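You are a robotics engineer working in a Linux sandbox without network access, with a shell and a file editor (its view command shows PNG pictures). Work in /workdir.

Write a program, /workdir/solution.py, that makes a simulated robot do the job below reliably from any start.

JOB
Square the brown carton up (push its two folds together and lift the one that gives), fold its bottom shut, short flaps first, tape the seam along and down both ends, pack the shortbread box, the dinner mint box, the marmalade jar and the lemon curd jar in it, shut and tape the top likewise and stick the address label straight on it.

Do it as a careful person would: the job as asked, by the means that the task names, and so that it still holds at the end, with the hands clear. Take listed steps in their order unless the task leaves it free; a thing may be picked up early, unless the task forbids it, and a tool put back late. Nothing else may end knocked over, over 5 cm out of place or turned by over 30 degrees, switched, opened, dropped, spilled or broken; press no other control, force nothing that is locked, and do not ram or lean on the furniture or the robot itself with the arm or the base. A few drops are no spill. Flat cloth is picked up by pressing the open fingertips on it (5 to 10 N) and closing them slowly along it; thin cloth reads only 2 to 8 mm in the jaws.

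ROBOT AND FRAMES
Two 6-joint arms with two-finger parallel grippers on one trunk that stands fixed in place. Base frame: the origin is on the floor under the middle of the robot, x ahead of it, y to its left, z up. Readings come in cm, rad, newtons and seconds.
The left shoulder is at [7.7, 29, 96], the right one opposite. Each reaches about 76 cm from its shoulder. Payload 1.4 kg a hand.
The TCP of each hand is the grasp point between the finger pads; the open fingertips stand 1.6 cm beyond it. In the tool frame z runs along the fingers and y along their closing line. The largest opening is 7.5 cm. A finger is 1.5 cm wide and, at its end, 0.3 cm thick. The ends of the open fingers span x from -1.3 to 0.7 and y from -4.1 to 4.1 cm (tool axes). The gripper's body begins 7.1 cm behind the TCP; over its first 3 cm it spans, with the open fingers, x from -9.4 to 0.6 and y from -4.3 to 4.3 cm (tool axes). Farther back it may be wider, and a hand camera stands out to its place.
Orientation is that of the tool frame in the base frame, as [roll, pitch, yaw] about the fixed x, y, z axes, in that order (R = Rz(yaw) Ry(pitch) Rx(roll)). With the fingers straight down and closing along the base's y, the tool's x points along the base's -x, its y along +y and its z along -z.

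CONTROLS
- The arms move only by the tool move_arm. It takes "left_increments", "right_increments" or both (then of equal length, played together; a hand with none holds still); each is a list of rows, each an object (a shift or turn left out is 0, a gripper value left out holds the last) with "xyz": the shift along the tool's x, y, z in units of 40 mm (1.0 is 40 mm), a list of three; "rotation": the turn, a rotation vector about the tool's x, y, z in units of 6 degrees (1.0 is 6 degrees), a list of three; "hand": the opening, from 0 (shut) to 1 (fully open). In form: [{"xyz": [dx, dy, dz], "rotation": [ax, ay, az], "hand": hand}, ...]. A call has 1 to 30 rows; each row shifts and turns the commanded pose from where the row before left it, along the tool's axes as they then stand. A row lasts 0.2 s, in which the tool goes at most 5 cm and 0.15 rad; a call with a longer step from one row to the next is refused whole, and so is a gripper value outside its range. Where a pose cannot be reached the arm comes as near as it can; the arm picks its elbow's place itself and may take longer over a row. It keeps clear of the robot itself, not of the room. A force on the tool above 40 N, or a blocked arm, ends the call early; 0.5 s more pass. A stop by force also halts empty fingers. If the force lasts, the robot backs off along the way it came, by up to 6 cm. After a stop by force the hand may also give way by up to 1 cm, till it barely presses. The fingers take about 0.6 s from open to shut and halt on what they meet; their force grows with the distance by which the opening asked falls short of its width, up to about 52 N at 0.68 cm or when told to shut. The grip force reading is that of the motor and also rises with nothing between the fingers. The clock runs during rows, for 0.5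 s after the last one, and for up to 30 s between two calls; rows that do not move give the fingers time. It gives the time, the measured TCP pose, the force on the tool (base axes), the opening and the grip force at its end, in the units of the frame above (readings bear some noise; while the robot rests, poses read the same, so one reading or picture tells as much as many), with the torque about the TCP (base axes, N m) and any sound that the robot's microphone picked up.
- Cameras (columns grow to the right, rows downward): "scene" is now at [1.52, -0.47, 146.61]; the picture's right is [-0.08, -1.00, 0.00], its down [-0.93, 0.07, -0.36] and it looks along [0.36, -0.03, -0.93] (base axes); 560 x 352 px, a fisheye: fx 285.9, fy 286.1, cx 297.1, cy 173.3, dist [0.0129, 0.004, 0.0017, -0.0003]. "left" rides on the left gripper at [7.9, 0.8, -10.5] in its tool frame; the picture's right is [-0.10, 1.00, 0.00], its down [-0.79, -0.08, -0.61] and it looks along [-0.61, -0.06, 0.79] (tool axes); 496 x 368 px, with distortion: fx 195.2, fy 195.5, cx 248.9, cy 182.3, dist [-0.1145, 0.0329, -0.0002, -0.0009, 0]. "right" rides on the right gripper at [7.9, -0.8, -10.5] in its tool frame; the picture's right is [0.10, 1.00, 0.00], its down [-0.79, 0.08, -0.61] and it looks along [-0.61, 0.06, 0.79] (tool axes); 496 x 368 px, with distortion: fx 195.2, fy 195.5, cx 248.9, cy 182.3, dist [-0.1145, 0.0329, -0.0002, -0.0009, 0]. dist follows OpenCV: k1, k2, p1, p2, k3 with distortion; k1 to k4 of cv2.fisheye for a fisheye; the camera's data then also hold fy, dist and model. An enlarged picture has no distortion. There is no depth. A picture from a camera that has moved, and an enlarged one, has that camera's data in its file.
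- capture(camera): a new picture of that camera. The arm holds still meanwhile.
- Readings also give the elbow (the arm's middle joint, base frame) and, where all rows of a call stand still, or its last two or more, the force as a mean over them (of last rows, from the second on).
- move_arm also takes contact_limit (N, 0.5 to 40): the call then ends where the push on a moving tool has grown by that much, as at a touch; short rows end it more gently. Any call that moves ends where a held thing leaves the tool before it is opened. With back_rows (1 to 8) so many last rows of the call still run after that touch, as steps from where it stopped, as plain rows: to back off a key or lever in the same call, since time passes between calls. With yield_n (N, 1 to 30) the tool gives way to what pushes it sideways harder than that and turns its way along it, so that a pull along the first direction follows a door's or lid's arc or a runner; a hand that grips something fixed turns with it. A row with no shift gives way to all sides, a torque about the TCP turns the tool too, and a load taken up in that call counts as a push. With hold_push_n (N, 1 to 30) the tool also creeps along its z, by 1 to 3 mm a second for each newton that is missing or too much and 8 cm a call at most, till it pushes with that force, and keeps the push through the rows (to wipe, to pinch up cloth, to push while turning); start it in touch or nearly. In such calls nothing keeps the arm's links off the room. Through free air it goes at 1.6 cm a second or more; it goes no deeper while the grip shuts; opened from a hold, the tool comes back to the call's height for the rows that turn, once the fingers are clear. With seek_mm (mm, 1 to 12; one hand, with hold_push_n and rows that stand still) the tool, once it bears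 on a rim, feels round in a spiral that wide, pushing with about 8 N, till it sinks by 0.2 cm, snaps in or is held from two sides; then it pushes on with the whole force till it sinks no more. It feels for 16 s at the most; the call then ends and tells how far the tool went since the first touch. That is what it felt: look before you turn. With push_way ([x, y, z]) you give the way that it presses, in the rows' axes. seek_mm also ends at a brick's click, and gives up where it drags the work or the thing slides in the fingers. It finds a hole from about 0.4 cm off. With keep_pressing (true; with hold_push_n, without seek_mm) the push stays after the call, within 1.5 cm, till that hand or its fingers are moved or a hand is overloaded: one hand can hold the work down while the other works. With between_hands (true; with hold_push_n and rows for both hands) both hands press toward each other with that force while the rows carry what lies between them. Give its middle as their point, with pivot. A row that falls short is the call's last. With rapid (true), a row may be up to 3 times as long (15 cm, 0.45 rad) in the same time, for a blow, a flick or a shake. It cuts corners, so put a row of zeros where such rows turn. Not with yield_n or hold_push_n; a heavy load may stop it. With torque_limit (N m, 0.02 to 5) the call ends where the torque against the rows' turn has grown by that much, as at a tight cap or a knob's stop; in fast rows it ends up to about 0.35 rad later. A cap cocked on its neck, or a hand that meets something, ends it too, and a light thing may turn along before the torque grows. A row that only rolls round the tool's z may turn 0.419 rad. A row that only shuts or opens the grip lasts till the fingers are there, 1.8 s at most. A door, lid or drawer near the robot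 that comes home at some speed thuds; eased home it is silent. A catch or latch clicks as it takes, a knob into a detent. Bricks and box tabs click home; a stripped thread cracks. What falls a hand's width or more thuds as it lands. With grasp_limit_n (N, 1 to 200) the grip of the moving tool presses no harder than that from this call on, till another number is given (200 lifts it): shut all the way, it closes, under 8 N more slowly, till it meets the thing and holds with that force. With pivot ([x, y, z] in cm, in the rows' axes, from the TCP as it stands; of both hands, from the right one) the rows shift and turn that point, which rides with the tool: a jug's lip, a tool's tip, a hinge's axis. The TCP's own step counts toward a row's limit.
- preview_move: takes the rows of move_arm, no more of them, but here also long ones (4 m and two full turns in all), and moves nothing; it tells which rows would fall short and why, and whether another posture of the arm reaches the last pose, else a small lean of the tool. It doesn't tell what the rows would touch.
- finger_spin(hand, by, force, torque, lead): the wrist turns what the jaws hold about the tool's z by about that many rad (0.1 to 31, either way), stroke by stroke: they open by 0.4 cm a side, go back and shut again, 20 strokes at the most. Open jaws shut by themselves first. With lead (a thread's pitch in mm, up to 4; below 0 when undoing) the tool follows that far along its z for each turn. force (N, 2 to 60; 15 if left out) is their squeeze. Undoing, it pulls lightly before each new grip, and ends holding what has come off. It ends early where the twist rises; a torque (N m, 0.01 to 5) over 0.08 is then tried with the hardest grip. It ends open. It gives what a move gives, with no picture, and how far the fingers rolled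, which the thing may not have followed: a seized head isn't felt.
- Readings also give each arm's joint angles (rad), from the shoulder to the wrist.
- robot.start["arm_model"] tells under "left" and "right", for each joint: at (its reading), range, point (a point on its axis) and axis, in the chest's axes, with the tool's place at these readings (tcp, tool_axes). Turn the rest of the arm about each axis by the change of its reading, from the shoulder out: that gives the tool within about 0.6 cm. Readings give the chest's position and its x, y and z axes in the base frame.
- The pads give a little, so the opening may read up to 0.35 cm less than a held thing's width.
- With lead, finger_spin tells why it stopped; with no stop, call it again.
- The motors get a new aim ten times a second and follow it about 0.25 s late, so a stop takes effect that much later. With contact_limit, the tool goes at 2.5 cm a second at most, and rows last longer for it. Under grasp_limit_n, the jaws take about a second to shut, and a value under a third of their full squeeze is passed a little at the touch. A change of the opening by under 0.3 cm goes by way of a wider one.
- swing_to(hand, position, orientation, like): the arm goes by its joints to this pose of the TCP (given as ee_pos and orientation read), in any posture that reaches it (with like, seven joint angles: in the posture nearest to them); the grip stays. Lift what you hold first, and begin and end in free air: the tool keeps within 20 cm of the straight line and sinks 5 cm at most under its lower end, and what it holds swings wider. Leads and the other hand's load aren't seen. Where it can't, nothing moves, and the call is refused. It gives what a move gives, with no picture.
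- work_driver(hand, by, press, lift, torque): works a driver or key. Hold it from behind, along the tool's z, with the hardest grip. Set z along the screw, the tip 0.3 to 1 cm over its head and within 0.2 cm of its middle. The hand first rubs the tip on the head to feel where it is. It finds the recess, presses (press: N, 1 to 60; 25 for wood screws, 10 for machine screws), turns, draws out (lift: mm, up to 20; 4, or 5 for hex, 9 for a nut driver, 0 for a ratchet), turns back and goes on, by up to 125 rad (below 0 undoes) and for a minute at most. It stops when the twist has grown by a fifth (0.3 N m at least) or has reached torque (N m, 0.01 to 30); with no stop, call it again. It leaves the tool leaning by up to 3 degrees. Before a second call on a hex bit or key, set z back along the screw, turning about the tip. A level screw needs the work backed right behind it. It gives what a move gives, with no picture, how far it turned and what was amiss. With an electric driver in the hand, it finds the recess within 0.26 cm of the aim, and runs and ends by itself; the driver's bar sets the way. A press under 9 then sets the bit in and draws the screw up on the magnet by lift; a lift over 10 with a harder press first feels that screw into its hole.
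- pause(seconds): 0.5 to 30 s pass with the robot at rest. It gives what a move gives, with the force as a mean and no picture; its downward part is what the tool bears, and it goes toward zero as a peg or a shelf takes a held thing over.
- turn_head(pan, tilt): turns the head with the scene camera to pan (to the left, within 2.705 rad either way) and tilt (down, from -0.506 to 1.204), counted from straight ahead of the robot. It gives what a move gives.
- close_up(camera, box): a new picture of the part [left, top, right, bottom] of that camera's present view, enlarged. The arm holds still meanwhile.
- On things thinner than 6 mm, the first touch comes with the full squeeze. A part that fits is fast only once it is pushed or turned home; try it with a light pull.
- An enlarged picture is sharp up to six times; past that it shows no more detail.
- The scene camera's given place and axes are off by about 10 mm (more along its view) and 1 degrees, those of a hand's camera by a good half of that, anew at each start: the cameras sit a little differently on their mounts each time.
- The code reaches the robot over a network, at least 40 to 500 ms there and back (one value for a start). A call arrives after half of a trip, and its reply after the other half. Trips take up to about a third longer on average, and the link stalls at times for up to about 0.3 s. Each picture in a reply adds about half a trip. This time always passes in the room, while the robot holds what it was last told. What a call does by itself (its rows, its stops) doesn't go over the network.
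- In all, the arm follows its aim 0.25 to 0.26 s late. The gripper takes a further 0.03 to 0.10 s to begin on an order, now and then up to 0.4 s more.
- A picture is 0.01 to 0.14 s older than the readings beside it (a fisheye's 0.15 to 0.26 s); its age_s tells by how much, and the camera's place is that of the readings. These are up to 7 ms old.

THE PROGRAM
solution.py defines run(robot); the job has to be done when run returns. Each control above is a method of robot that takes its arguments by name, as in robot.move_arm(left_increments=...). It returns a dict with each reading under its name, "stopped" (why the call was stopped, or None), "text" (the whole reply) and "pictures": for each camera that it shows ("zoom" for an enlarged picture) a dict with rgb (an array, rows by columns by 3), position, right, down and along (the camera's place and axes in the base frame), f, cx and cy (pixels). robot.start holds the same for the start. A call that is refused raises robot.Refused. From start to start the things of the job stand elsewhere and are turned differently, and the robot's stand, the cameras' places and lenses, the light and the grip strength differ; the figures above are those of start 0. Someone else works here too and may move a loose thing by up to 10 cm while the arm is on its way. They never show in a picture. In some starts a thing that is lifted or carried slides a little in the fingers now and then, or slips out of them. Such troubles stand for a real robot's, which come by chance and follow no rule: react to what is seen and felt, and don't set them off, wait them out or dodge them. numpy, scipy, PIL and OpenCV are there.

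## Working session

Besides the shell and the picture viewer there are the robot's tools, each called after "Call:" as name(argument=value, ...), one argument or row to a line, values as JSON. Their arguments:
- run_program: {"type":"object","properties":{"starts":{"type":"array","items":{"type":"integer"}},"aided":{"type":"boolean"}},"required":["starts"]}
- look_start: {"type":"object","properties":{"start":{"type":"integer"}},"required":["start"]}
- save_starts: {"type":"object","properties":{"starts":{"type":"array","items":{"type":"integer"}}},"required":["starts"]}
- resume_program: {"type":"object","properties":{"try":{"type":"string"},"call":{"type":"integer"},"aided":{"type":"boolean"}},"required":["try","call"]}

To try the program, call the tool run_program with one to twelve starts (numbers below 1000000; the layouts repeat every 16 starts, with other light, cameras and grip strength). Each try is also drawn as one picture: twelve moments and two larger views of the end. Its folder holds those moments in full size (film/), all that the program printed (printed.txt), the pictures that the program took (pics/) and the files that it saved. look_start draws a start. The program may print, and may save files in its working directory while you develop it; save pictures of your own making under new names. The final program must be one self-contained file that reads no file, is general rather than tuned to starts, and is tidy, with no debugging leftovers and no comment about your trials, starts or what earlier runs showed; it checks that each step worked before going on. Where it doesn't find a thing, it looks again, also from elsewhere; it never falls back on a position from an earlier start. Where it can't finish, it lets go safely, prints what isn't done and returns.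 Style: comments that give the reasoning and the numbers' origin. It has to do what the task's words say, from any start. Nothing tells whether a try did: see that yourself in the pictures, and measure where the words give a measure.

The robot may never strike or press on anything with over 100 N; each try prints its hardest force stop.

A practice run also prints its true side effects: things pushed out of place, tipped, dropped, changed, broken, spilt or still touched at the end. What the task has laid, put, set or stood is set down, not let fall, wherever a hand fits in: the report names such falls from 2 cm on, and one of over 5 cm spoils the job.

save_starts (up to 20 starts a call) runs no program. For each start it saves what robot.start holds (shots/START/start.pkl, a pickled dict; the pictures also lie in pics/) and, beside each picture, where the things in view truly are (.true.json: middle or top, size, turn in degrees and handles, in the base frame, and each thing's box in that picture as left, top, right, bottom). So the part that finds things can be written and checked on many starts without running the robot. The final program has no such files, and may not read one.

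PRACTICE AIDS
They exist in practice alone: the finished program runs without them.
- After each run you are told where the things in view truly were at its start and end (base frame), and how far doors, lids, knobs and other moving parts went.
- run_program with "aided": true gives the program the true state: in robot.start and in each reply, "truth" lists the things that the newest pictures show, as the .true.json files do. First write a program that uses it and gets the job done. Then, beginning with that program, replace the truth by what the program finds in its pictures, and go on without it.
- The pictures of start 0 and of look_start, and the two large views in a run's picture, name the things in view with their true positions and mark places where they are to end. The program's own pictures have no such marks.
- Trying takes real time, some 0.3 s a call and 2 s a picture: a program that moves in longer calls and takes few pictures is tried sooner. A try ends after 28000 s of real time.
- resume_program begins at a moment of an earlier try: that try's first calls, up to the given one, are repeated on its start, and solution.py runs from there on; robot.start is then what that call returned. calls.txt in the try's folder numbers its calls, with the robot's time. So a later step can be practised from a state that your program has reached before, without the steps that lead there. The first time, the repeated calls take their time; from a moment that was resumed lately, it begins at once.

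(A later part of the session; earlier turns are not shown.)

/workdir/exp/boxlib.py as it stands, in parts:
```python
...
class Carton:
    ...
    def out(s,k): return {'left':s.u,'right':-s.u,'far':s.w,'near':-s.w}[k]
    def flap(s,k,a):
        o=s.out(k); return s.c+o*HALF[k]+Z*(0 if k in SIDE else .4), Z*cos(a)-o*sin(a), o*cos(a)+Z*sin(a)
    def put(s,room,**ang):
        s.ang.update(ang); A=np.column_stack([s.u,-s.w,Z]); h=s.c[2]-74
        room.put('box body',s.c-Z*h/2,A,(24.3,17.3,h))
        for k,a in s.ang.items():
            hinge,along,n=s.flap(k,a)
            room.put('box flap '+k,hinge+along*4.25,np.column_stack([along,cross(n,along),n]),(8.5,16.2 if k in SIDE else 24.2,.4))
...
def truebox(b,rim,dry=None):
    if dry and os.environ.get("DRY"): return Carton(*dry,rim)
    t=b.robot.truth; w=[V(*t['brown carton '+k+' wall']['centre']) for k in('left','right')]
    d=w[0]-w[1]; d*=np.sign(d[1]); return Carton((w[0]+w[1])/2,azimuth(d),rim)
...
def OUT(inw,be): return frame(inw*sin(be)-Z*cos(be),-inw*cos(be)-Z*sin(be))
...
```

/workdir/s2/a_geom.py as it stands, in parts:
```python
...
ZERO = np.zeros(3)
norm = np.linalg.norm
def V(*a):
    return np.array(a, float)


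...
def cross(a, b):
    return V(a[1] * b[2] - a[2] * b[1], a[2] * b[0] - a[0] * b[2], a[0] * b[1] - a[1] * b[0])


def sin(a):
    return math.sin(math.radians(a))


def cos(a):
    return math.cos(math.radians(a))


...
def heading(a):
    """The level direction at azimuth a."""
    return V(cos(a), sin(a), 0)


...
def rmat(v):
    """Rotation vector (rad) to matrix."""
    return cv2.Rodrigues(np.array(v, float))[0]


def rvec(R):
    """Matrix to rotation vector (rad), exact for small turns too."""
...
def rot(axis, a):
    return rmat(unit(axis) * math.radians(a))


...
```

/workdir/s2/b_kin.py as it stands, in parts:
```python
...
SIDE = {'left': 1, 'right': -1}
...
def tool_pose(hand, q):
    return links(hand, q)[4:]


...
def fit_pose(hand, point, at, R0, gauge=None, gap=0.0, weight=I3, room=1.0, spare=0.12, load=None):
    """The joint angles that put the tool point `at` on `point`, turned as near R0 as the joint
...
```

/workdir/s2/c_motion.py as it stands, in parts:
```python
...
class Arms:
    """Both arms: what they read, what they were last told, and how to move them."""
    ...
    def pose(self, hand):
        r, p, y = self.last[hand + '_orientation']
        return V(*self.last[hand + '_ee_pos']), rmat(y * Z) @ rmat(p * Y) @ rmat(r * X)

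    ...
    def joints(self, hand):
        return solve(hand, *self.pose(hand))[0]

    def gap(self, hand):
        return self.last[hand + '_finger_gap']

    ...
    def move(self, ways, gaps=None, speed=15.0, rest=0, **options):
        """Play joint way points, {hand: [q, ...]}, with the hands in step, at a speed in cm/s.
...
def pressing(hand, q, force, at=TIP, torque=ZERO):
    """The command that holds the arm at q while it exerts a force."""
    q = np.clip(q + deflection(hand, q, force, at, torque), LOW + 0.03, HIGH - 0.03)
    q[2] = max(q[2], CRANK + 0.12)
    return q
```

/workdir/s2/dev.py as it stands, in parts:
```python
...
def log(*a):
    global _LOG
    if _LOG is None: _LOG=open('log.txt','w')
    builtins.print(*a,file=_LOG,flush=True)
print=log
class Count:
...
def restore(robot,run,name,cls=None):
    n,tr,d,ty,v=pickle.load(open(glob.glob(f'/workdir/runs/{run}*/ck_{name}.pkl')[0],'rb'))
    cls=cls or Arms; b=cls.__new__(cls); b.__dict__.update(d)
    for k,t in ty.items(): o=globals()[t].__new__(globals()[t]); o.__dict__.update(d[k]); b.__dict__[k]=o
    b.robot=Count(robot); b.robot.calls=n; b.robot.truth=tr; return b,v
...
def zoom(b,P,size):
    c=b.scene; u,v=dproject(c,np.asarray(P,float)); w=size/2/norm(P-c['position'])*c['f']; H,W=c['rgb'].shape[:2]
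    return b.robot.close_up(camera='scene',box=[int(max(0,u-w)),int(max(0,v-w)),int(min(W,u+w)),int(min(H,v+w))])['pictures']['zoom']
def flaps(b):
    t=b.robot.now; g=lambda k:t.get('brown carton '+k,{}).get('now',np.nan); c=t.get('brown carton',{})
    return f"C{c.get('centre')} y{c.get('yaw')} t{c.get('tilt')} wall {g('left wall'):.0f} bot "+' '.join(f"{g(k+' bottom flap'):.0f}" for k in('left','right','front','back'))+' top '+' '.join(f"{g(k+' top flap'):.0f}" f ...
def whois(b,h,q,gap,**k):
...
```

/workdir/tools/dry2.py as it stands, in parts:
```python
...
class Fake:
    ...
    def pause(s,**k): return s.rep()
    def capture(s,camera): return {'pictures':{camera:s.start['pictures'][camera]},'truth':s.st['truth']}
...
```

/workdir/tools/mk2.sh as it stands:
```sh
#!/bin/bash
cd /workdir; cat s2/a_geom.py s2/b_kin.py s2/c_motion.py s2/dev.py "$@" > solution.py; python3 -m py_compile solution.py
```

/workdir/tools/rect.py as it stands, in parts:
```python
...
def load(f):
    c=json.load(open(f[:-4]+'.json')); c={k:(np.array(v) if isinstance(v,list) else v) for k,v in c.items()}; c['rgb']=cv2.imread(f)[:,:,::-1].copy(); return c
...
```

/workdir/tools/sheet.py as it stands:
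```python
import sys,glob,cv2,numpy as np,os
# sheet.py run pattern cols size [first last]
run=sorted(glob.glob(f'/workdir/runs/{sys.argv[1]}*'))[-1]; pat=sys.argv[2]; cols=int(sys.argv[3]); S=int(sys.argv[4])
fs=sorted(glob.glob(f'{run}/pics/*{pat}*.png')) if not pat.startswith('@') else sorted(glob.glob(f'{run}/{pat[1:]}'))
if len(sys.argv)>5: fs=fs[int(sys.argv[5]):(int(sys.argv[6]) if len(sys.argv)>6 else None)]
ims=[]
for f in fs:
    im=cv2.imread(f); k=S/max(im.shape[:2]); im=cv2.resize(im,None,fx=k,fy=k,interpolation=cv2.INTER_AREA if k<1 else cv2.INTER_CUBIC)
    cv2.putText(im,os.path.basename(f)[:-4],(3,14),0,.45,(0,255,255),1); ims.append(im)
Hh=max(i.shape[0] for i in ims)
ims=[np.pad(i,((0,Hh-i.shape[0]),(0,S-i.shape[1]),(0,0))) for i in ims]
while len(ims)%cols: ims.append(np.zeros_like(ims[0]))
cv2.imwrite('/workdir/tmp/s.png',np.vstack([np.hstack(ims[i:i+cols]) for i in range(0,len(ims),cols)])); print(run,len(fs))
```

```bash
cd /workdir; cat > exp/e23.py <<'E'
def run(robot):
    b,v=restore(robot,'023','short'); c=truebox(b,92.6,((41,-14),82))
    def fold(a,r=6,off=.35,F=0,gap=7.5,be=None):
        w={}; c.put(b.room,left=a,right=a); info=[]
        for h in SIDE:
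            hinge,along,n=c.flap(h,a); p=hinge+r*along+off*n
            E=V(0,0,1.7)
            R=OUT(-c.out(h),be if be is not None else 42)
            q,sh=fit_pose(h,p,E,R,None,gap,np.array([n,c.w,8*along]))
            w[h]=[pressing(h,q,-F*n,E)]; info.append((round(sh,2),whois(b,h,q,gap,touch=['box flap '+h,'box body'])[0]))
        b.move(w,{h:gap for h in SIDE},speed=10,rest=2)
        print(a,F,b.last['time'],flaps(b)[-60:],info)
    def free():
        fold(55,r=6,off=1.5); 
    def wait(t):
        b.last=b.robot.pause(seconds=t); print('wait',t,flaps(b)[-60:])
    fold(90,F=3); free(); wait(30)
    fold(90,F=4); fold(120,F=5,r=5.5); wait(30); wait(30); fold(90,F=3); free(); wait(2); wait(10); wait(30)
    fold(90,F=4,be=25,gap=0); fold(120,F=5,be=10,gap=0,r=6); fold(140,F=5,be=0,gap=0,r=6); fold(160,F=5,be=0,gap=0,r=6); fold(175,F=7,be=0,gap=0,r=6); zoom(b,c.c,45)
    fold(140,F=2,be=0,gap=0); fold(110,F=1,be=0,gap=0); fold(80,be=10,gap=0); fold(60,off=1.5,be=20,gap=0); wait(2); wait(20); zoom(b,c.c,45)
E
tools/mk2.sh exp/boxlib.py exp/e23.py; python3 tools/dry2.py 0; cat tmp/log.txt | cut -c1-220 | tail -14
cat > tools/last.sh <<'E'
#!/bin/bash
# last.sh [n zooms] [cols] [size]
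cd /workdir; d=$(ls -d runs/* | tail -1); cut -c1-${W:-200} $d/log.txt | sed 's/np.float64//g;s/np.int64//g' | tail -${T:-80}; python3 tools/sheet.py ${d:5:3} ${P:-zoom} ${2:-3} ${3:-500} -${1:-3}; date
E
chmod +x tools/last.sh
```

```text
dry ok 28 s 23 calls
wait 2 , 87.6] y-98.0 t90 wall 90 bot 130 101 -0 -1 top 0 -1 -0 nan
wait 10 , 87.6] y-98.0 t90 wall 90 bot 130 101 -0 -1 top 0 -1 -0 nan
wait 30 , 87.6] y-98.0 t90 wall 90 bot 130 101 -0 -1 top 0 -1 -0 nan
90 4 13.2 , 87.6] y-98.0 t90 wall 90 bot 130 101 -0 -1 top 0 -1 -0 nan [(np.float64(0.0), (3.9, 'box flap near', '44')), (np.float64(0.0), (4.0, 'box flap far', '44'))]
120 5 15.2 , 87.6] y-98.0 t90 wall 90 bot 130 101 -0 -1 top 0 -1 -0 nan [(np.float64(0.0), (1.4, 'arm', '(np.int64(33), np.int64(15))')), (np.float64(0.0), (0.5, 'arm', '(np.int64(33), np.int64(15))'))]
140 5 17.0 , 87.6] y-98.0 t90 wall 90 bot 130 101 -0 -1 top 0 -1 -0 nan [(np.float64(0.0), (-1.5, 'arm', '(np.int64(60), np.int64(60))')), (np.float64(0.0), (-2.2, 'arm', '(np.int64(60), np.int64(60))'))]
160 5 18.6 , 87.6] y-98.0 t90 wall 90 bot 130 101 -0 -1 top 0 -1 -0 nan [(np.float64(0.0), (-3.5, 'arm', '(np.int64(60), np.int64(60))')), (np.float64(0.0), (-1.6, 'arm', '(np.int64(60), np.int64(60))'))]
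175 7 20.2 , 87.6] y-98.0 t90 wall 90 bot 130 101 -0 -1 top 0 -1 -0 nan [(np.float64(0.0), (-1.1, 'arm', '(np.int64(60), np.int64(60))')), (np.float64(0.0), (-0.2, 'arm', '(np.int64(60), np.int64(60))'))]
140 2 22.2 , 87.6] y-98.0 t90 wall 90 bot 130 101 -0 -1 top 0 -1 -0 nan [(np.float64(0.0), (0.7, 'arm', '(np.int64(60), np.int64(60))')), (np.float64(0.0), (-2.9, 'arm', '(np.int64(60), np.int64(60))'))]
110 1 24.0 , 87.6] y-98.0 t90 wall 90 bot 130 101 -0 -1 top 0 -1 -0 nan [(np.float64(0.0), (-1.3, 'arm', '(np.int64(60), np.int64(60))')), (np.float64(0.0), (-5.6, 'arm', '(np.int64(59), np.int64(60))'))]
80 0 25.8 , 87.6] y-98.0 t90 wall 90 bot 130 101 -0 -1 top 0 -1 -0 nan [(np.float64(0.0), (-0.6, 'arm', '(np.int64(60), np.int64(60))')), (np.float64(0.0), (-2.5, 'arm', '(np.int64(31), np.int64(15))'))]
60 0 27.8 , 87.6] y-98.0 t90 wall 90 bot 130 101 -0 -1 top 0 -1 -0 nan [(np.float64(0.0), (3.2, 'arm', '(np.int64(31), np.int64(32))')), (np.float64(0.0), (1.7, 'arm', '(np.int64(15), np.int64(31))'))]
wait 2 , 87.6] y-98.0 t90 wall 90 bot 130 101 -0 -1 top 0 -1 -0 nan
wait 20 , 87.6] y-98.0 t90 wall 90 bot 130 101 -0 -1 top 0 -1 -0 nan
```

Call:
resume_program(
  try="023_start0",
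  call=55,
  aided=true,
)

```text
start 0: the program crashed; ended at 210 s after 15 calls; force stops 0; side effects: gift carton left bottom is still touched; gift carton right bottom is still touched; picture: runs/027_start0/film.png
truly, at the start (base frame, cm): shortbread box middle [65.5, 14.0, 75.8], turned 95.0 degrees; brown carton inside top [43.0, 0.0, 82.8], turned -90.0 degrees; dinner mint box middle [66.2, -5.2, 75.5], turned 116.0 degrees; marmalade jar middle [49.9, 34.3, 77.0], turned 111.0 degrees; lemon curd jar middle [41.6, 35.6, 77.0], turned -94.0 degrees; address label middle [68.5, -23.5, 81.5], turned -90.0 degrees; brown carton left bottom flap middle [38.5, 3.5, 74.9], turned to 0.0 degrees (shut 90.0, open 0.0); brown carton front bottom flap middle [38.1, 0.0, 74.2], turned to 0.0 degrees (shut 90.0, open 0.0); brown carton left wall middle [47.5, 3.5, 74.9], turned to 2.0 degrees (shut 90.0, open 0.0); red tape gun middle [51.4, -41.6, 76.9], turned 10.0 degrees; brown carton right bottom flap middle [38.5, -20.5, 74.5], turned to -0.0 degrees (shut 90.0, open 0.0); brown carton left top flap middle [56.5, 3.5, 74.9], turned to 0.0 degrees (shut 90.0, open 0.0); brown carton back bottom flap middle [38.1, -17.0, 75.2], turned to 0.0 degrees (shut 90.0, open 0.0); brown carton back wall middle [47.5, -17.0, 75.2], turned to 178.0 degrees (shut 90.0, open 0.0); microwave timer dial middle [58.0, 46.6, 100.7], turned to 0.0 degrees (shut 0.0, open 300.0); microwave power dial middle [58.0, 46.6, 110.4], turned to 180.0 degrees (shut 0.0, open 180.0)
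truly, at the end (base frame, cm): brown carton middle [32.2, -12.2, 87.6], turned -98.0 degrees; shortbread box middle [65.5, 14.0, 75.8], turned 95.0 degrees; brown carton inside top [40.8, -13.3, 92.1], turned -98.0 degrees; dinner mint box middle [66.2, -5.2, 75.5], turned 116.0 degrees; marmalade jar middle [49.9, 34.3, 77.0], turned 111.0 degrees; lemon curd jar middle [41.6, 35.6, 77.0], turned -94.0 degrees; address label middle [68.5, -23.5, 81.5], turned -90.0 degrees; brown carton left bottom flap middle [42.1, -3.7, 88.7], turned to 146.0 degrees (shut 90.0, open 0.0); brown carton right bottom flap middle [39.6, -22.2, 89.5], turned to 130.5 degrees (shut 90.0, open 0.0); brown carton left wall middle [42.4, -1.3, 87.6], turned to 89.5 degrees (shut 90.0, open 0.0); brown carton right wall middle [39.2, -25.5, 87.6], turned to 89.5 degrees (shut 90.0, open 0.0); brown carton left top flap middle [42.4, -1.3, 78.7], turned to 0.0 degrees (shut 90.0, open 0.0); brown carton back wall middle [49.4, -14.6, 87.6], turned to 90.4 degrees (shut 90.0, open 0.0); brown carton front bottom flap middle [32.2, -12.2, 97.0], turned to -0.1 degrees (shut 90.0, open 0.0); brown carton right top flap middle [39.1, -25.6, 78.7], turned to -1.1 degrees (shut 90.0, open 0.0); brown carton back bottom flap middle [49.5, -14.6, 97.0], turned to -1.2 degrees (shut 90.0, open 0.0)
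truly, parts that move: brown carton left bottom flap turns from 90 (shut) to 0 (open) degrees: 0 at the start, 0 to 146 on the way, 146 at the end; brown carton front bottom flap turns from 90 (shut) to 0 (open) degrees: 0 at the start, -0.1 to 0 on the way, -0.1 at the end; brown carton left wall turns from 90 (shut) to 0 (open) degrees: 2 at the start, 2 to 90.2 on the way, 89.5 at the end; brown carton right bottom flap turns from 90 (shut) to 0 (open) degrees: -0 at the start, -0 to 130.5 on the way, 130.5 at the end; brown carton left top flap turns from 90 (shut) to 0 (open) degrees: 0 at the start, 0 to 0 on the way, 0 at the end; brown carton back bottom flap turns from 90 (shut) to 0 (open) degrees: 0 at the start, -1.3 to 0 on the way, -1.2 at the end; brown carton back wall turns from 90 (shut) to 0 (open) degrees: 178 at the start, 89.8 to 178 on the way, 90.4 at the end; microwave timer dial turns from 0 (shut) to 300 (open) degrees: 0 at the start, 0 to 0 on the way, 0 at the end
Traceback (most recent call last):
  File "solution.py", line 525, in run
    fold(90,F=4,be=25,gap=0); fold(120,F=5,be=10,gap=0,r=6); fold(140,F=5,be=0,gap=0,r=6); fold(160,F=5,be=0,gap=0,r=6); fold(175,F=7,be=0,gap=0,r=6); zoom(b,c.c,45)
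                                                             ~~~~^^^^^^^^^^^^^^^^^^^^^^^^
  File "solution.py", line 517, in fold
    b.move(w,{h:gap for h in SIDE},speed=10,rest=2)
    ~~~~~~^^^^^^^^^^^^^^^^^^^^^^^^^^^^^^^^^^^^^^^^^
  File "solution.py", line 331, in move
    raise Stopped(self.last['stopped'] or 'a pose is out of reach')
<run_path>.Stopped: a pose is out of reach
```

```bash
cd /workdir; tools/last.sh 2 2 500
```

```text
90 3 62.0 2.4, 87.6] y-98.0 t90 wall 90 bot 106 95 -0 -1 top 0 -1 -0 2 [((0.0), (1.8, 'box flap far', '13')), ((0.0), (1.8, 'box flap far', '29'))]
55 0 63.8 12.4, 87.6] y-98.0 t90 wall 90 bot 69 57 -0 -1 top 0 -1 -0 2 [((0.0), (2.4, 'box flap far', '11')), ((0.0), (2.4, 'box flap far', '27'))]
wait 30 12.4, 87.6] y-98.0 t90 wall 90 bot 69 57 -0 -1 top 0 -1 -0 2
90 4 96.1 2.2, 87.6] y-98.0 t90 wall 90 bot 102 95 -0 -1 top 0 -1 -0 2 [((0.0), (1.8, 'box flap far', '13')), ((0.0), (1.8, 'box flap far', '29'))]
120 5 97.7 .2, 87.6] y-98.0 t90 wall 90 bot 142 124 -0 -1 top 0 -1 -0 2 [((0.0), (1.7, 'box flap far', '15')), ((0.0), (1.7, 'box flap far', '31'))]
wait 30 .2, 87.6] y-98.0 t90 wall 90 bot 143 126 -0 -1 top 0 -1 -0 2
wait 30 .2, 87.6] y-98.0 t90 wall 90 bot 143 128 -0 -1 top 0 -1 -0 2
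90 3 160.4 .2, 87.6] y-98.0 t90 wall 90 bot 113 102 -0 -1 top 0 -1 -0 2 [((0.0), (1.8, 'box flap far', '13')), ((0.0), (1.8, 'box flap far', '29'))]
55 0 162.2 12.2, 87.6] y-98.0 t90 wall 90 bot 87 77 -0 -1 top 0 -1 -0 2 [((0.0), (2.4, 'box flap far', '11')), ((0.0), (2.4, 'box flap far', '27'))]
wait 2 12.2, 87.6] y-98.0 t90 wall 90 bot 87 77 -0 -1 top 0 -1 -0 2
wait 10 12.2, 87.6] y-98.0 t90 wall 90 bot 87 77 -0 -1 top 0 -1 -0 2
wait 30 12.2, 87.6] y-98.0 t90 wall 90 bot 87 77 -0 -1 top 0 -1 -0 2
90 4 207.6 2.2, 87.6] y-98.0 t90 wall 90 bot 107 92 -0 -1 top 0 -1 -0 2 [((0.0), (3.9, 'box flap near', '44')), ((0.0), (4.0, 'box flap far', '44'))]
120 5 209.4 2.2, 87.6] y-98.0 t90 wall 90 bot 140 127 -0 -1 top 0 -1 1 1 [((0.0), (1.2, 'arm', '((33), (15))')), ((0.0), (0.7, 'arm', '((34), (31))'
  !! 70 right hand out of reach, approached as far as the arm can: row 1 (row 1: the arm would meet the other arm; short by 0.6 cm and 0.052 rad)
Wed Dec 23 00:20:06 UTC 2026Traceback (most recent call last):
  File "/workdir/tools/sheet.py", line 10, in <module>
    Hh=max(i.shape[0] for i in ims)
ValueError: max() iterable argument is empty
```

```bash
cd /workdir; cat exp/gunlib.py | cut -c1-240; echo ------; cat exp/e10.py | cut -c1-240; ls tmp/*.png | head -50; ls runs/01[0-4]*/pics | head -80
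```

```text
ROLLER=V(14.1,-5,0); COM=V(-9.6,4.5,0); MG=4.4
def gunpose(t):
    Rg=rot(Z,deg(t['yaw'])); return V(*t['centre'])+Rg@ROLLER,Rg
class Gun:
    def __init__(s,b,G,Rg):
        s.b=b; p,R=b.pose('right'); s.o=R.T@(G-p); s.M=R.T@Rg
    def tool(s,G,Rg,F=V(0,0,0),w=1.):
        R=Rg@s.M.T; p=G-R@s.o; W=V(0,0,MG*w)
        T=(np.cross(G-p,F)+np.cross(G+Rg@COM-p,W))/100
        if ik('right',p,R) is None: raise RuntimeError(f'gun pose out of reach {p}')
        return push('right',p,R,F+W,T=T)
    def now(s):
        p,R=s.b.pose('right'); return p+R@s.o,R@s.M
def upright(t,a):
    hd=np.cos(deg(a))*t+np.sin(deg(a))*Z; zg=np.cross(Z,t); return np.column_stack([-hd,np.cross(zg,-hd),zg])
from scipy.optimize import least_squares
def truegun(t,R0):
    c=V(*t['centre']); hd=V(*t['handles'][0])-c
    def f(v):
        R=Ro.from_rotvec(v).as_matrix()@R0; e=V(np.cos(deg(t['yaw'])),np.sin(deg(t['yaw'])),0)
        hz=np.abs(R[2])@V(30.7,12.5,5.8)
        return np.r_[(R@V(-9.34,-1.7,0)-hd)/.05,(np.degrees(np.arccos(R[2,2]))-t['tilt'])/.3,np.cross(e,R[:,0])[2]/(.005*np.hypot(*R[:2,0])+1e-3),(hz-np.diff(t['foot_top_z']))/.1,v*.1]
    R=Ro.from_rotvec(least_squares(f,np.zeros(3)).x).as_matrix()@R0
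    return c+R@ROLLER,R
def recal(gun,b,tag=''):
    g,R=gun.now(); G,Rg=truegun(truth(b)['red tape gun'],R)
    print('   true-est',tag,G-g,np.degrees(rvec(Rg@R.T)),'q',b.joints('right'))
    gun.__init__(b,G,Rg)
------
def run(robot):
    b=Bot(robot); setup(b); h='right'
    head(b,-0.2,0.9)
    G,Rg=gunpose(truth(b)['red tape gun']) if 'red tape gun' in truth(b) else gunpose({'centre':[51.4,-41.6,76.9],'yaw':10})
    H=G+Rg@V(-22,3.3,0)
    jgo(b,'left',V(32,35,100),DOWN,g=0)
    jgo(b,h,H+V(0,0,8),Rg@DOWN,g=.7)
    b.go(h,H+V(0,0,-.5),step=2); b.go(h,g=0); b.show(h,'grip')
    gun=Gun(b,G,Rg)
    b.go(h,*gun.tool(G+V(0,0,10),Rg),step=2); b.show(h,'lift'); print(gun.now()[0],truth(b).get('red tape gun'))
    R2=rot(Z,deg(100)); G2=V(40,4,77.9)
    jgo(b,h,*gun.tool(G2+V(0,0,8),R2)); b.go(h,*gun.tool(G2,R2),step=1.5); b.go(h,*gun.tool(G2,R2,w=0)); b.go(h,g=.7)
    b.go(h,b.cmd[h][0]+V(0,0,9))
    zoom(b,'scene',G2,50); print(b.truth['red tape gun'])
    G,Rg=gunpose(b.truth['red tape gun']); H=G+Rg@V(-19.5,3.3,0)
    Rr=Rg@rot(Y,deg(-18))@rot(Z,np.pi)@DOWN
    jgo(b,h,H+V(0,0,9),Rr); b.go(h,H+V(0,0,-.5),step=2); b.go(h,g=0); b.show(h,'grip2')
    gun=Gun(b,G,Rg)
    b.go(h,*gun.tool(G+V(0,0,14),Rg),step=2); b.show(h,'lift'); print(gun.now()[0],truth(b).get('red tape gun'))
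    t=Y; S=V(48,-26,75.35+1.25)
    recal(gun,b,'lying'); jgo(b,h,*gun.tool(V(50,-8,98),upright(t,10))); zoom(b,'scene',V(50,-8,98),50); recal(gun,b,'a10'); jgo(b,h,*gun.tool(S+V(0,0,5),upright(t,70))); b.show(h,'up')
    # left hand holds the carton
    b.go("left",V(49,10,84),rot(X,deg(-20))@DOWN); b.go('left',*push('left',V(49,9,76.2),rot(X,deg(-20))@DOWN,V(0,0,-15)),step=1.5)
    def st(tag,y,z,a,F=V(0,0,0),pic=False,step=1.5):
        b.go(h,*gun.tool(S+V(0,y,z),upright(t,a),F),step=step); recal(gun,b)
        g,R=gun.now()
        print(tag,y,z,a,'got',g-S,np.degrees(rvec(R@upright(t,a).T)),'F',b.force(h),'T',b.last['right_torque'],b.last['right_finger_gap'],[l for l in b.last['text'].split('\n') if 'ound' in l or 'hear' in l],[k for k in truth(b) if 'tape' i
        if pic: zoom(b,'scene',g+V(0,-3,2),30)
    zoom(b,'scene',S,50); recal(gun,b)
    st('hover',0,3,50);st('hover',0,2,50); st('touch',0,0,50); st('press',0,0,50,V(0,0,-10),True)
    for y in (3,6,10): st('roll',y,0,50,V(0,2,-10),y==10)
    st('up',10,3,80,pic=True);st('up',10,2,100); st('touch',10,0,100); st('press',10,0,100,V(0,0,-15))
    for y in (13,16,20,26): st('roll',y,0,100,V(0,2,-15),y in(16,26))
    for a in (110,125,135): st('tilt',26,0,a,V(0,2,-4),a>130)
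    st('lift',27,6,130,V(0,0,0),True)
tmp/a.png
tmp/a_open.png
tmp/b.png
tmp/b_shut.png
tmp/c_side.png
tmp/d_side.png
tmp/m0.png
tmp/m1.png
tmp/s.png
runs/010_start13/pics:
000_left.json
000_left.png
000_right.json
000_right.png
000_scene.json
000_scene.png
002_scene.json
002_scene.png
017_zoom.json
017_zoom.png

runs/011_start13/pics:
000_left.json
000_left.png
000_right.json
000_right.png
000_scene.json
000_scene.png
002_scene.json
002_scene.png
021_zoom.json
021_zoom.png
036_zoom.json
036_zoom.png
046_zoom.json
046_zoom.png

runs/012_start0/pics:
000_left.json
000_left.png
000_right.json
000_right.png
000_scene.json
000_scene.png
002_scene.json
002_scene.png
022_zoom.json
022_zoom.png
036_zoom.json
036_zoom.png
046_zoom.json
046_zoom.png

runs/013_start0/pics:
000_left.json
000_left.png
000_right.json
000_right.png
000_scene.json
000_scene.png
002_scene.json
002_scene.png
015_zoom.json
015_zoom.png
030_zoom.json
030_zoom.png
033_zoom.json
033_zoom.png
038_zoom.json
038_zoom.png
041_zoom.json
041_zoom.png
046_zoom.json
046_zoom.png
048_zoom.json
048_zoom.png
051_zoom.json
051_zoom.png
053_zoom.json
053_zoom.png

runs/014_start0/pics:
000_left.json
000_left.png
000_right.json
000_right.png
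000_scene.json
000_scene.png
002_scene.json
```

```bash
cd /workdir; python3 tools/sheet.py 014 zoom 4 480
```

```text
/workdir/runs/014_start0 8
```

View /workdir/tmp/s.png

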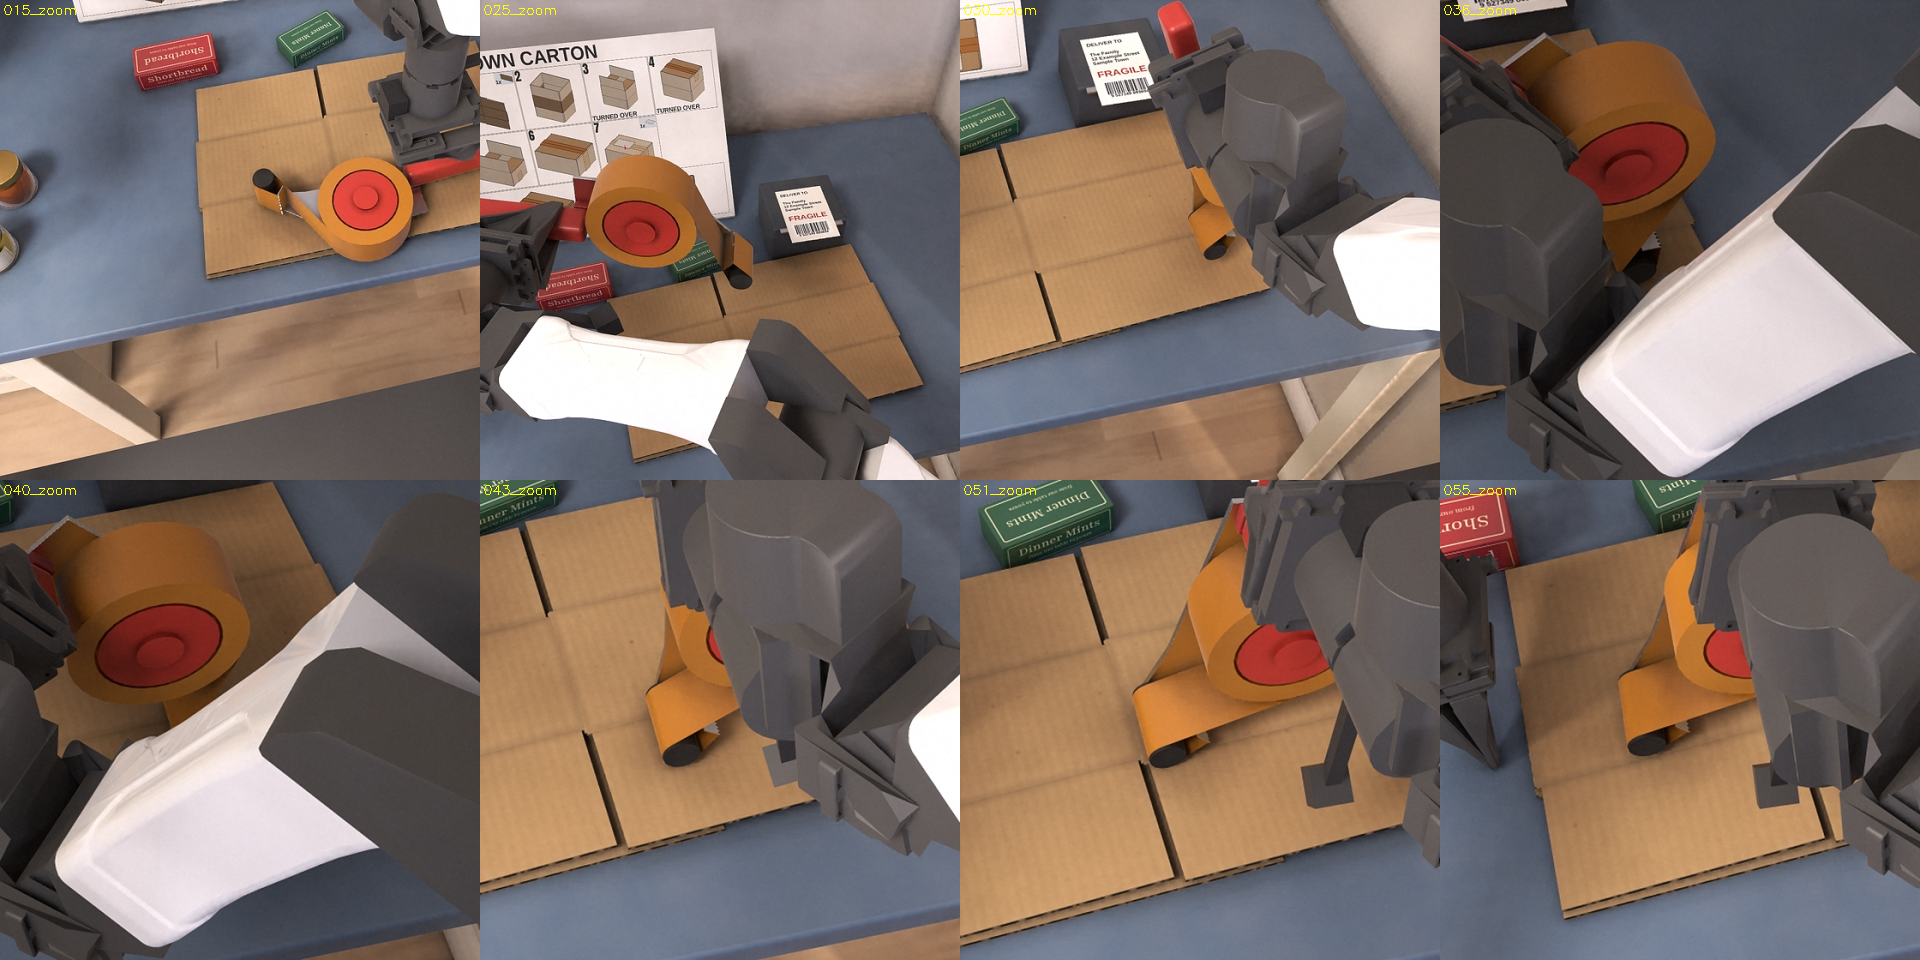

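```bash
cd /workdir; cut -c1-230 runs/014*/printed.txt | tail -42; tail -32 runs/014*/calls.txt | cut -c1-100
```

```text
Traceback (most recent call last):
  File "solution.py", line 234, in run
    for a in (110,125,135): st('tilt',26,0,a,V(0,2,-4),a>130)
                            ~~^^^^^^^^^^^^^^^^^^^^^^^^^^^^^^^
  File "solution.py", line 225, in st
    b.go(h,*gun.tool(S+V(0,y,z),upright(t,a),F),step=step); recal(gun,b)
    ~~~~^^^^^^^^^^^^^^^^^^^^^^^^^^^^^^^^^^^^^^^^^^^^^^^^^^
  File "solution.py", line 86, in go
    return s.play({h:s.line(h,[(p,R)],step,turn,g)},**kw)
           ~~~~~~^^^^^^^^^^^^^^^^^^^^^^^^^^^^^^^^^^^^^^^^
  File "solution.py", line 65, in play
    k=int(np.argmin(m)); raise RuntimeError(f'unreachable {h} row {k}/{len(v)} {v[k][0]} {ik(h,*v[k][:2])}')
                         ^^^^^^^^^^^^^^^^^^^^^^^^^^^^^^^^^^^^^^^^^^^^^^^^^^^^^^^^^^^^^^^^^^^^^^^^^^^^^^^^^^^
RuntimeError: unreachable right row 2/3 [ 48.09 -15.11  88.62] [ 0.4   0.59  2.63 -1.61  1.91  0.74]
15 25.1 s move_arm
16 26.2 s move_arm
17 28.6 s move_arm
18 35.3 s move_arm
19 37.1 s move_arm
20 37.2 s close_up
21 40.2 s move_arm
22 43.2 s move_arm
23 45.2 s move_arm
24 45.3 s close_up
25 47.3 s move_arm
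26 48.1 s move_arm
27 49.0 s move_arm
28 50.4 s move_arm
29 50.5 s close_up
30 51.7 s move_arm
31 52.8 s move_arm
32 54.0 s move_arm
33 54.1 s close_up
34 56.9 s move_arm
35 56.9 s close_up
36 58.8 s move_arm
37 59.7 s move_arm
38 63.0 s move_arm
39 65.5 s move_arm
40 67.5 s move_arm
41 67.5 s close_up
42 69.2 s move_arm
43 71.8 s move_arm
44 71.9 s close_up
45 73.1 s move_arm
46 74.5 s move_arm
```

```bash
cd /workdir; python3 - <<'E'
import cv2,numpy as np
a=cv2.imread('runs/014_start0/pics/015_zoom.png')[160:330,270:500]
b=cv2.imread('runs/014_start0/pics/025_zoom.png')[170:350,90:340]
c=cv2.imread('runs/014_start0/pics/051_zoom.png')[170:350,170:400]
f=lambda i:cv2.resize(i,(int(i.shape[1]*520/i.shape[0]),520),interpolation=cv2.INTER_CUBIC)
cv2.imwrite('tmp/s.png',np.hstack([f(a),f(b),f(c)]))
E
```

```text
(no output)
```

View /workdir/tmp/s.png

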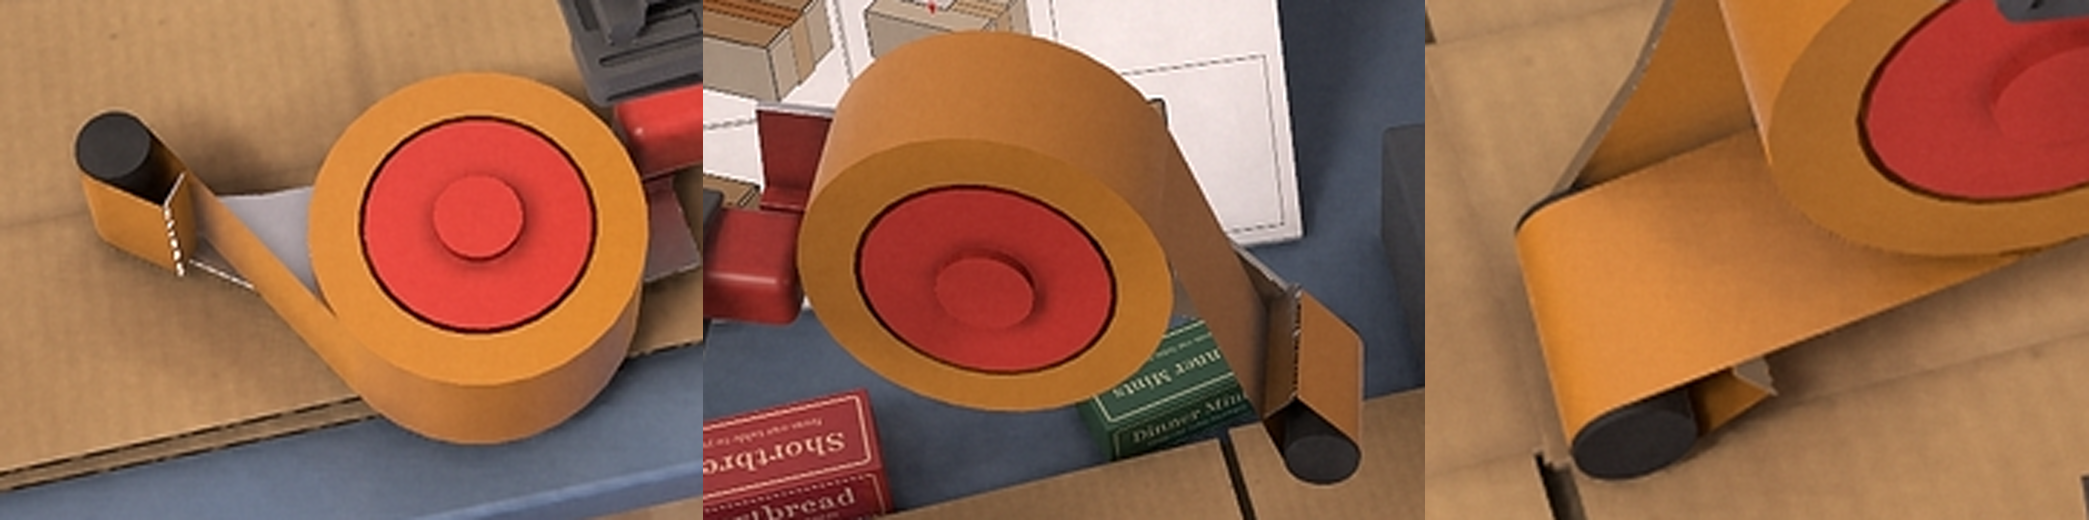

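```bash
cd /workdir; cat > exp/gun2.py <<'E'
ROLLER=V(14.1,-5,0); COM=V(-9.6,4.5,0); MG=4.4
def gunpose(t):
    Rg=rot(Z,t['yaw']); return V(*t['centre'])+Rg@ROLLER,Rg
GUNS=np.array([(0,0,z,1.25) for z in(-1.5,0,1.5)]+[(-1.7,2.2,z,.5) for z in(-2,0,2)]+[(-10.6+3.2*cos(a),5.7+3.2*sin(a),0,2.7) for a in range(0,360,45)]+[(x,3.3,0,1.4) for x in(-18,-21,-24,-26.5,-28.5)]+[(x,y,-2.7,.4) for x,y in((-4,-.6),(-8,-.4),(-12,-.2),(-16,0))])
class Gun:
    def __init__(s,b,G,Rg):
        p,R=b.pose('right'); s.o=R.T@(G-p); s.M=R.T@Rg
        b.load['right']=np.c_[s.o+GUNS[:,:3]@s.M.T,GUNS[:,3]]
    def q(s,G,Rg,F=ZERO,w=1.):
        R=Rg@s.M.T; q,sh=fit_pose('right',G,s.o,R,spare=.08); R2=tool_pose('right',q)[1]
        if norm(rvec(R2@R.T))>.02: print('   lean',rvec(R2@R.T)*57,sh)
        W=Z*MG*w
        return pressing('right',q,F+W,s.o,cross(R2@s.M@COM,W)/100)
    def now(s,b):
        p,R=b.pose('right'); return p+R@s.o,R@s.M
def upright(t,a):
    hd=cos(a)*t+sin(a)*Z; zg=cross(Z,t); return np.column_stack([-hd,cross(zg,-hd),zg])
def truegun(t,R0):
    c=V(*t['centre']); hd=V(*t['handles'][0])-c
    def f(v):
        R=rmat(v)@R0; e=heading(t['yaw']); hz=np.abs(R[2])@V(30.7,12.5,5.8)
        return np.r_[(R@V(-9.34,-1.7,0)-hd)/.05,(np.degrees(np.arccos(np.clip(R[2,2],-1,1)))-t['tilt'])/.3,cross(e,R[:,0])[2]/(.005*np.hypot(*R[:2,0])+1e-3),(hz-np.diff(t['foot_top_z']))/.1,v*.1]
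    R=rmat(least_squares(f,np.zeros(3)).x)@R0
    return c+R@ROLLER,R
def recal(gun,b):
    if os.environ.get('DRY') or 'red tape gun' not in b.robot.now: return 'nocal'
    g,R=gun.now(b); G,Rg=truegun(b.robot.now['red tape gun'],R); gun.__init__(b,G,Rg)
    return f'cal {G-g} {np.degrees(rvec(Rg@R.T)).round(1)}'
E
cat > exp/e24.py <<'E'
def run(robot):
    b=Arms(robot); b.robot=Count(robot); h='right'
    b.scene=b.robot.capture(camera='scene')['pictures']['scene']
    G,Rg=truegun(b.robot.now['red tape gun'],upright(Y,100)); gun=Gun(b,G,Rg); print(G,Rg,gun.o,gun.M)
    b.told['left']=pressing('left',b.joints('left'),-10*Z)
    def st(tag,x,y,z,a,F=ZERO,pic=False,psi=90,roll=0,rest=0):
        t=heading(psi); S=V(x,y,76.6+z); R=rot(t,roll)@upright(t,a)
        try: b.move({h:[gun.q(S,R,F)]},speed=8,rest=rest)
        except Stopped as e: print(e)
        cal=recal(gun,b); g,R2=gun.now(b)
        print(tag,z,a,'got',g-S,np.degrees(rvec(R2@R.T)).round(1),'F',b.last['right_force'],b.gap(h),cal,[k for k in b.robot.now if 'tape' in k and 'gun' not in k])
        if pic: zoom(b,g+V(0,-4,0),26)
    st('up',48,0,3,100); st('go',56,-12,3,125,psi=100); st('go',56,-12,2,148,psi=100); st('touch',56,-12,0,148,psi=100); st('press',56,-12,0,148,-10*Z,psi=100,rest=10)
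    st('roll',55.5,-9,0,140,-10*Z,psi=100); st('roll',55,-6,0,125,-10*Z,psi=100); st('roll',54,-1,0,110,-10*Z,True,psi=100); st('up',54,1,5,110,pic=True,psi=100)
    st('go',48,-24,4,70); st('touch',48,-24,0,70)
    st('press',48,-24,0,70,-10*Z,roll=6,rest=10); st('roll',48,-20,0,70,-10*Z,roll=6); st('roll',48,-16,0,70,-10*Z,roll=-6,rest=10); st('roll',48,-12,0,70,-10*Z,roll=-6)
    st('roll',48,-8,0,100,-10*Z); st('roll',48,-8,0,100,-25*Z,rest=10); st('roll',48,-2,0,100,-25*Z,True); st('up',48,0,5,110,pic=True)
    print(b.last['text'])
E
tools/mk2.sh exp/boxlib.py exp/gun2.py exp/e24.py
```

```text
(no output)
```

Call:
resume_program(
  try="014_start0",
  call=43,
  aided=true,
)

```text
start 0: the program ran to its end; ended at 118 s after 24 calls; force stops 1, the hardest at 40 N; side effects: gift tape gun is still touched; picture: runs/028_start0/film.png
truly, at the start (base frame, cm): shortbread box middle [65.5, 14.0, 75.8], turned 95.0 degrees; brown carton inside top [43.0, 0.0, 82.8], turned -90.0 degrees; dinner mint box middle [66.2, -5.2, 75.5], turned 116.0 degrees; marmalade jar middle [49.9, 34.3, 77.0], turned 111.0 degrees; lemon curd jar middle [41.6, 35.6, 77.0], turned -94.0 degrees; address label middle [68.5, -23.5, 81.5], turned -90.0 degrees; brown carton left bottom flap middle [38.5, 3.5, 74.9], turned to 0.0 degrees (shut 90.0, open 0.0); brown carton front bottom flap middle [38.1, 0.0, 74.2], turned to 0.0 degrees (shut 90.0, open 0.0); brown carton left wall middle [47.5, 3.5, 74.9], turned to 2.0 degrees (shut 90.0, open 0.0); red tape gun middle [51.4, -41.6, 76.9], turned 10.0 degrees; brown carton right bottom flap middle [38.5, -20.5, 74.5], turned to -0.0 degrees (shut 90.0, open 0.0); brown carton left top flap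 middle [56.5, 3.5, 74.9], turned to 0.0 degrees (shut 90.0, open 0.0); brown carton back bottom flap middle [38.1, -17.0, 75.2], turned to 0.0 degrees (shut 90.0, open 0.0); brown carton back wall middle [47.5, -17.0, 75.2], turned to 178.0 degrees (shut 90.0, open 0.0); microwave timer dial middle [58.0, 46.6, 100.7], turned to 0.0 degrees (shut 0.0, open 300.0); microwave power dial middle [58.0, 46.6, 110.4], turned to 180.0 degrees (shut 0.0, open 180.0)
truly, at the end (base frame, cm): brown carton middle [50.4, -3.2, 74.2], turned -86.0 degrees; shortbread box middle [65.5, 14.0, 75.8], turned 95.0 degrees; brown carton inside top [46.0, -3.5, 82.8], turned -86.0 degrees; dinner mint box middle [67.5, -5.5, 75.5], turned 107.0 degrees; marmalade jar middle [49.9, 34.3, 77.0], turned 111.0 degrees; lemon curd jar middle [41.6, 35.6, 77.0], turned -94.0 degrees; address label middle [68.5, -23.5, 81.5], turned -90.0 degrees; red tape gun middle [47.1, -9.0, 91.9], turned 104.0 degrees; brown carton left wall middle [50.2, 0.3, 74.9], turned to 2.0 degrees (shut 90.0, open 0.0); brown carton left bottom flap middle [41.2, -0.3, 74.8], turned to 0.2 degrees (shut 90.0, open 0.0); brown carton left top flap middle [59.2, 0.9, 74.8], turned to 0.2 degrees (shut 90.0, open 0.0); brown carton front bottom flap middle [41.1, -3.9, 74.2], turned to 0.1 degrees (shut 90.0, open 0.0); brown carton front top flap middle [59.8, -2.5, 74.2], turned to 0.1 degrees (shut 90.0, open 0.0); brown carton back wall middle [51.7, -20.2, 75.2], turned to 178.0 degrees (shut 90.0, open 0.0); brown carton back bottom flap middle [42.3, -20.8, 75.1], turned to 0.3 degrees (shut 90.0, open 0.0); brown carton back top flap middle [61.0, -19.5, 75.1], turned to 0.3 degrees (shut 90.0, open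 0.0)
truly, parts that move: brown carton left bottom flap turns from 90 (shut) to 0 (open) degrees: 0 at the start, 0 to 0.3 on the way, 0.2 at the end; brown carton front bottom flap turns from 90 (shut) to 0 (open) degrees: 0 at the start, 0 to 0.1 on the way, 0.1 at the end; brown carton left wall turns from 90 (shut) to 0 (open) degrees: 2 at the start, 2 to 2 on the way, 2 at the end; brown carton right bottom flap turns from 90 (shut) to 0 (open) degrees: -0 at the start, -0.1 to 0.1 on the way, 0 at the end; brown carton left top flap turns from 90 (shut) to 0 (open) degrees: 0 at the start, 0 to 0.2 on the way, 0.2 at the end; brown carton back bottom flap turns from 90 (shut) to 0 (open) degrees: 0 at the start, 0 to 0.5 on the way, 0.3 at the end; brown carton back wall turns from 90 (shut) to 0 (open) degrees: 178 at the start, 178 to 178 on the way, 178 at the end; microwave timer dial turns from 0 (shut) to 300 (open) degrees: 0 at the start, 0 to 0 on the way, 0 at the end
```

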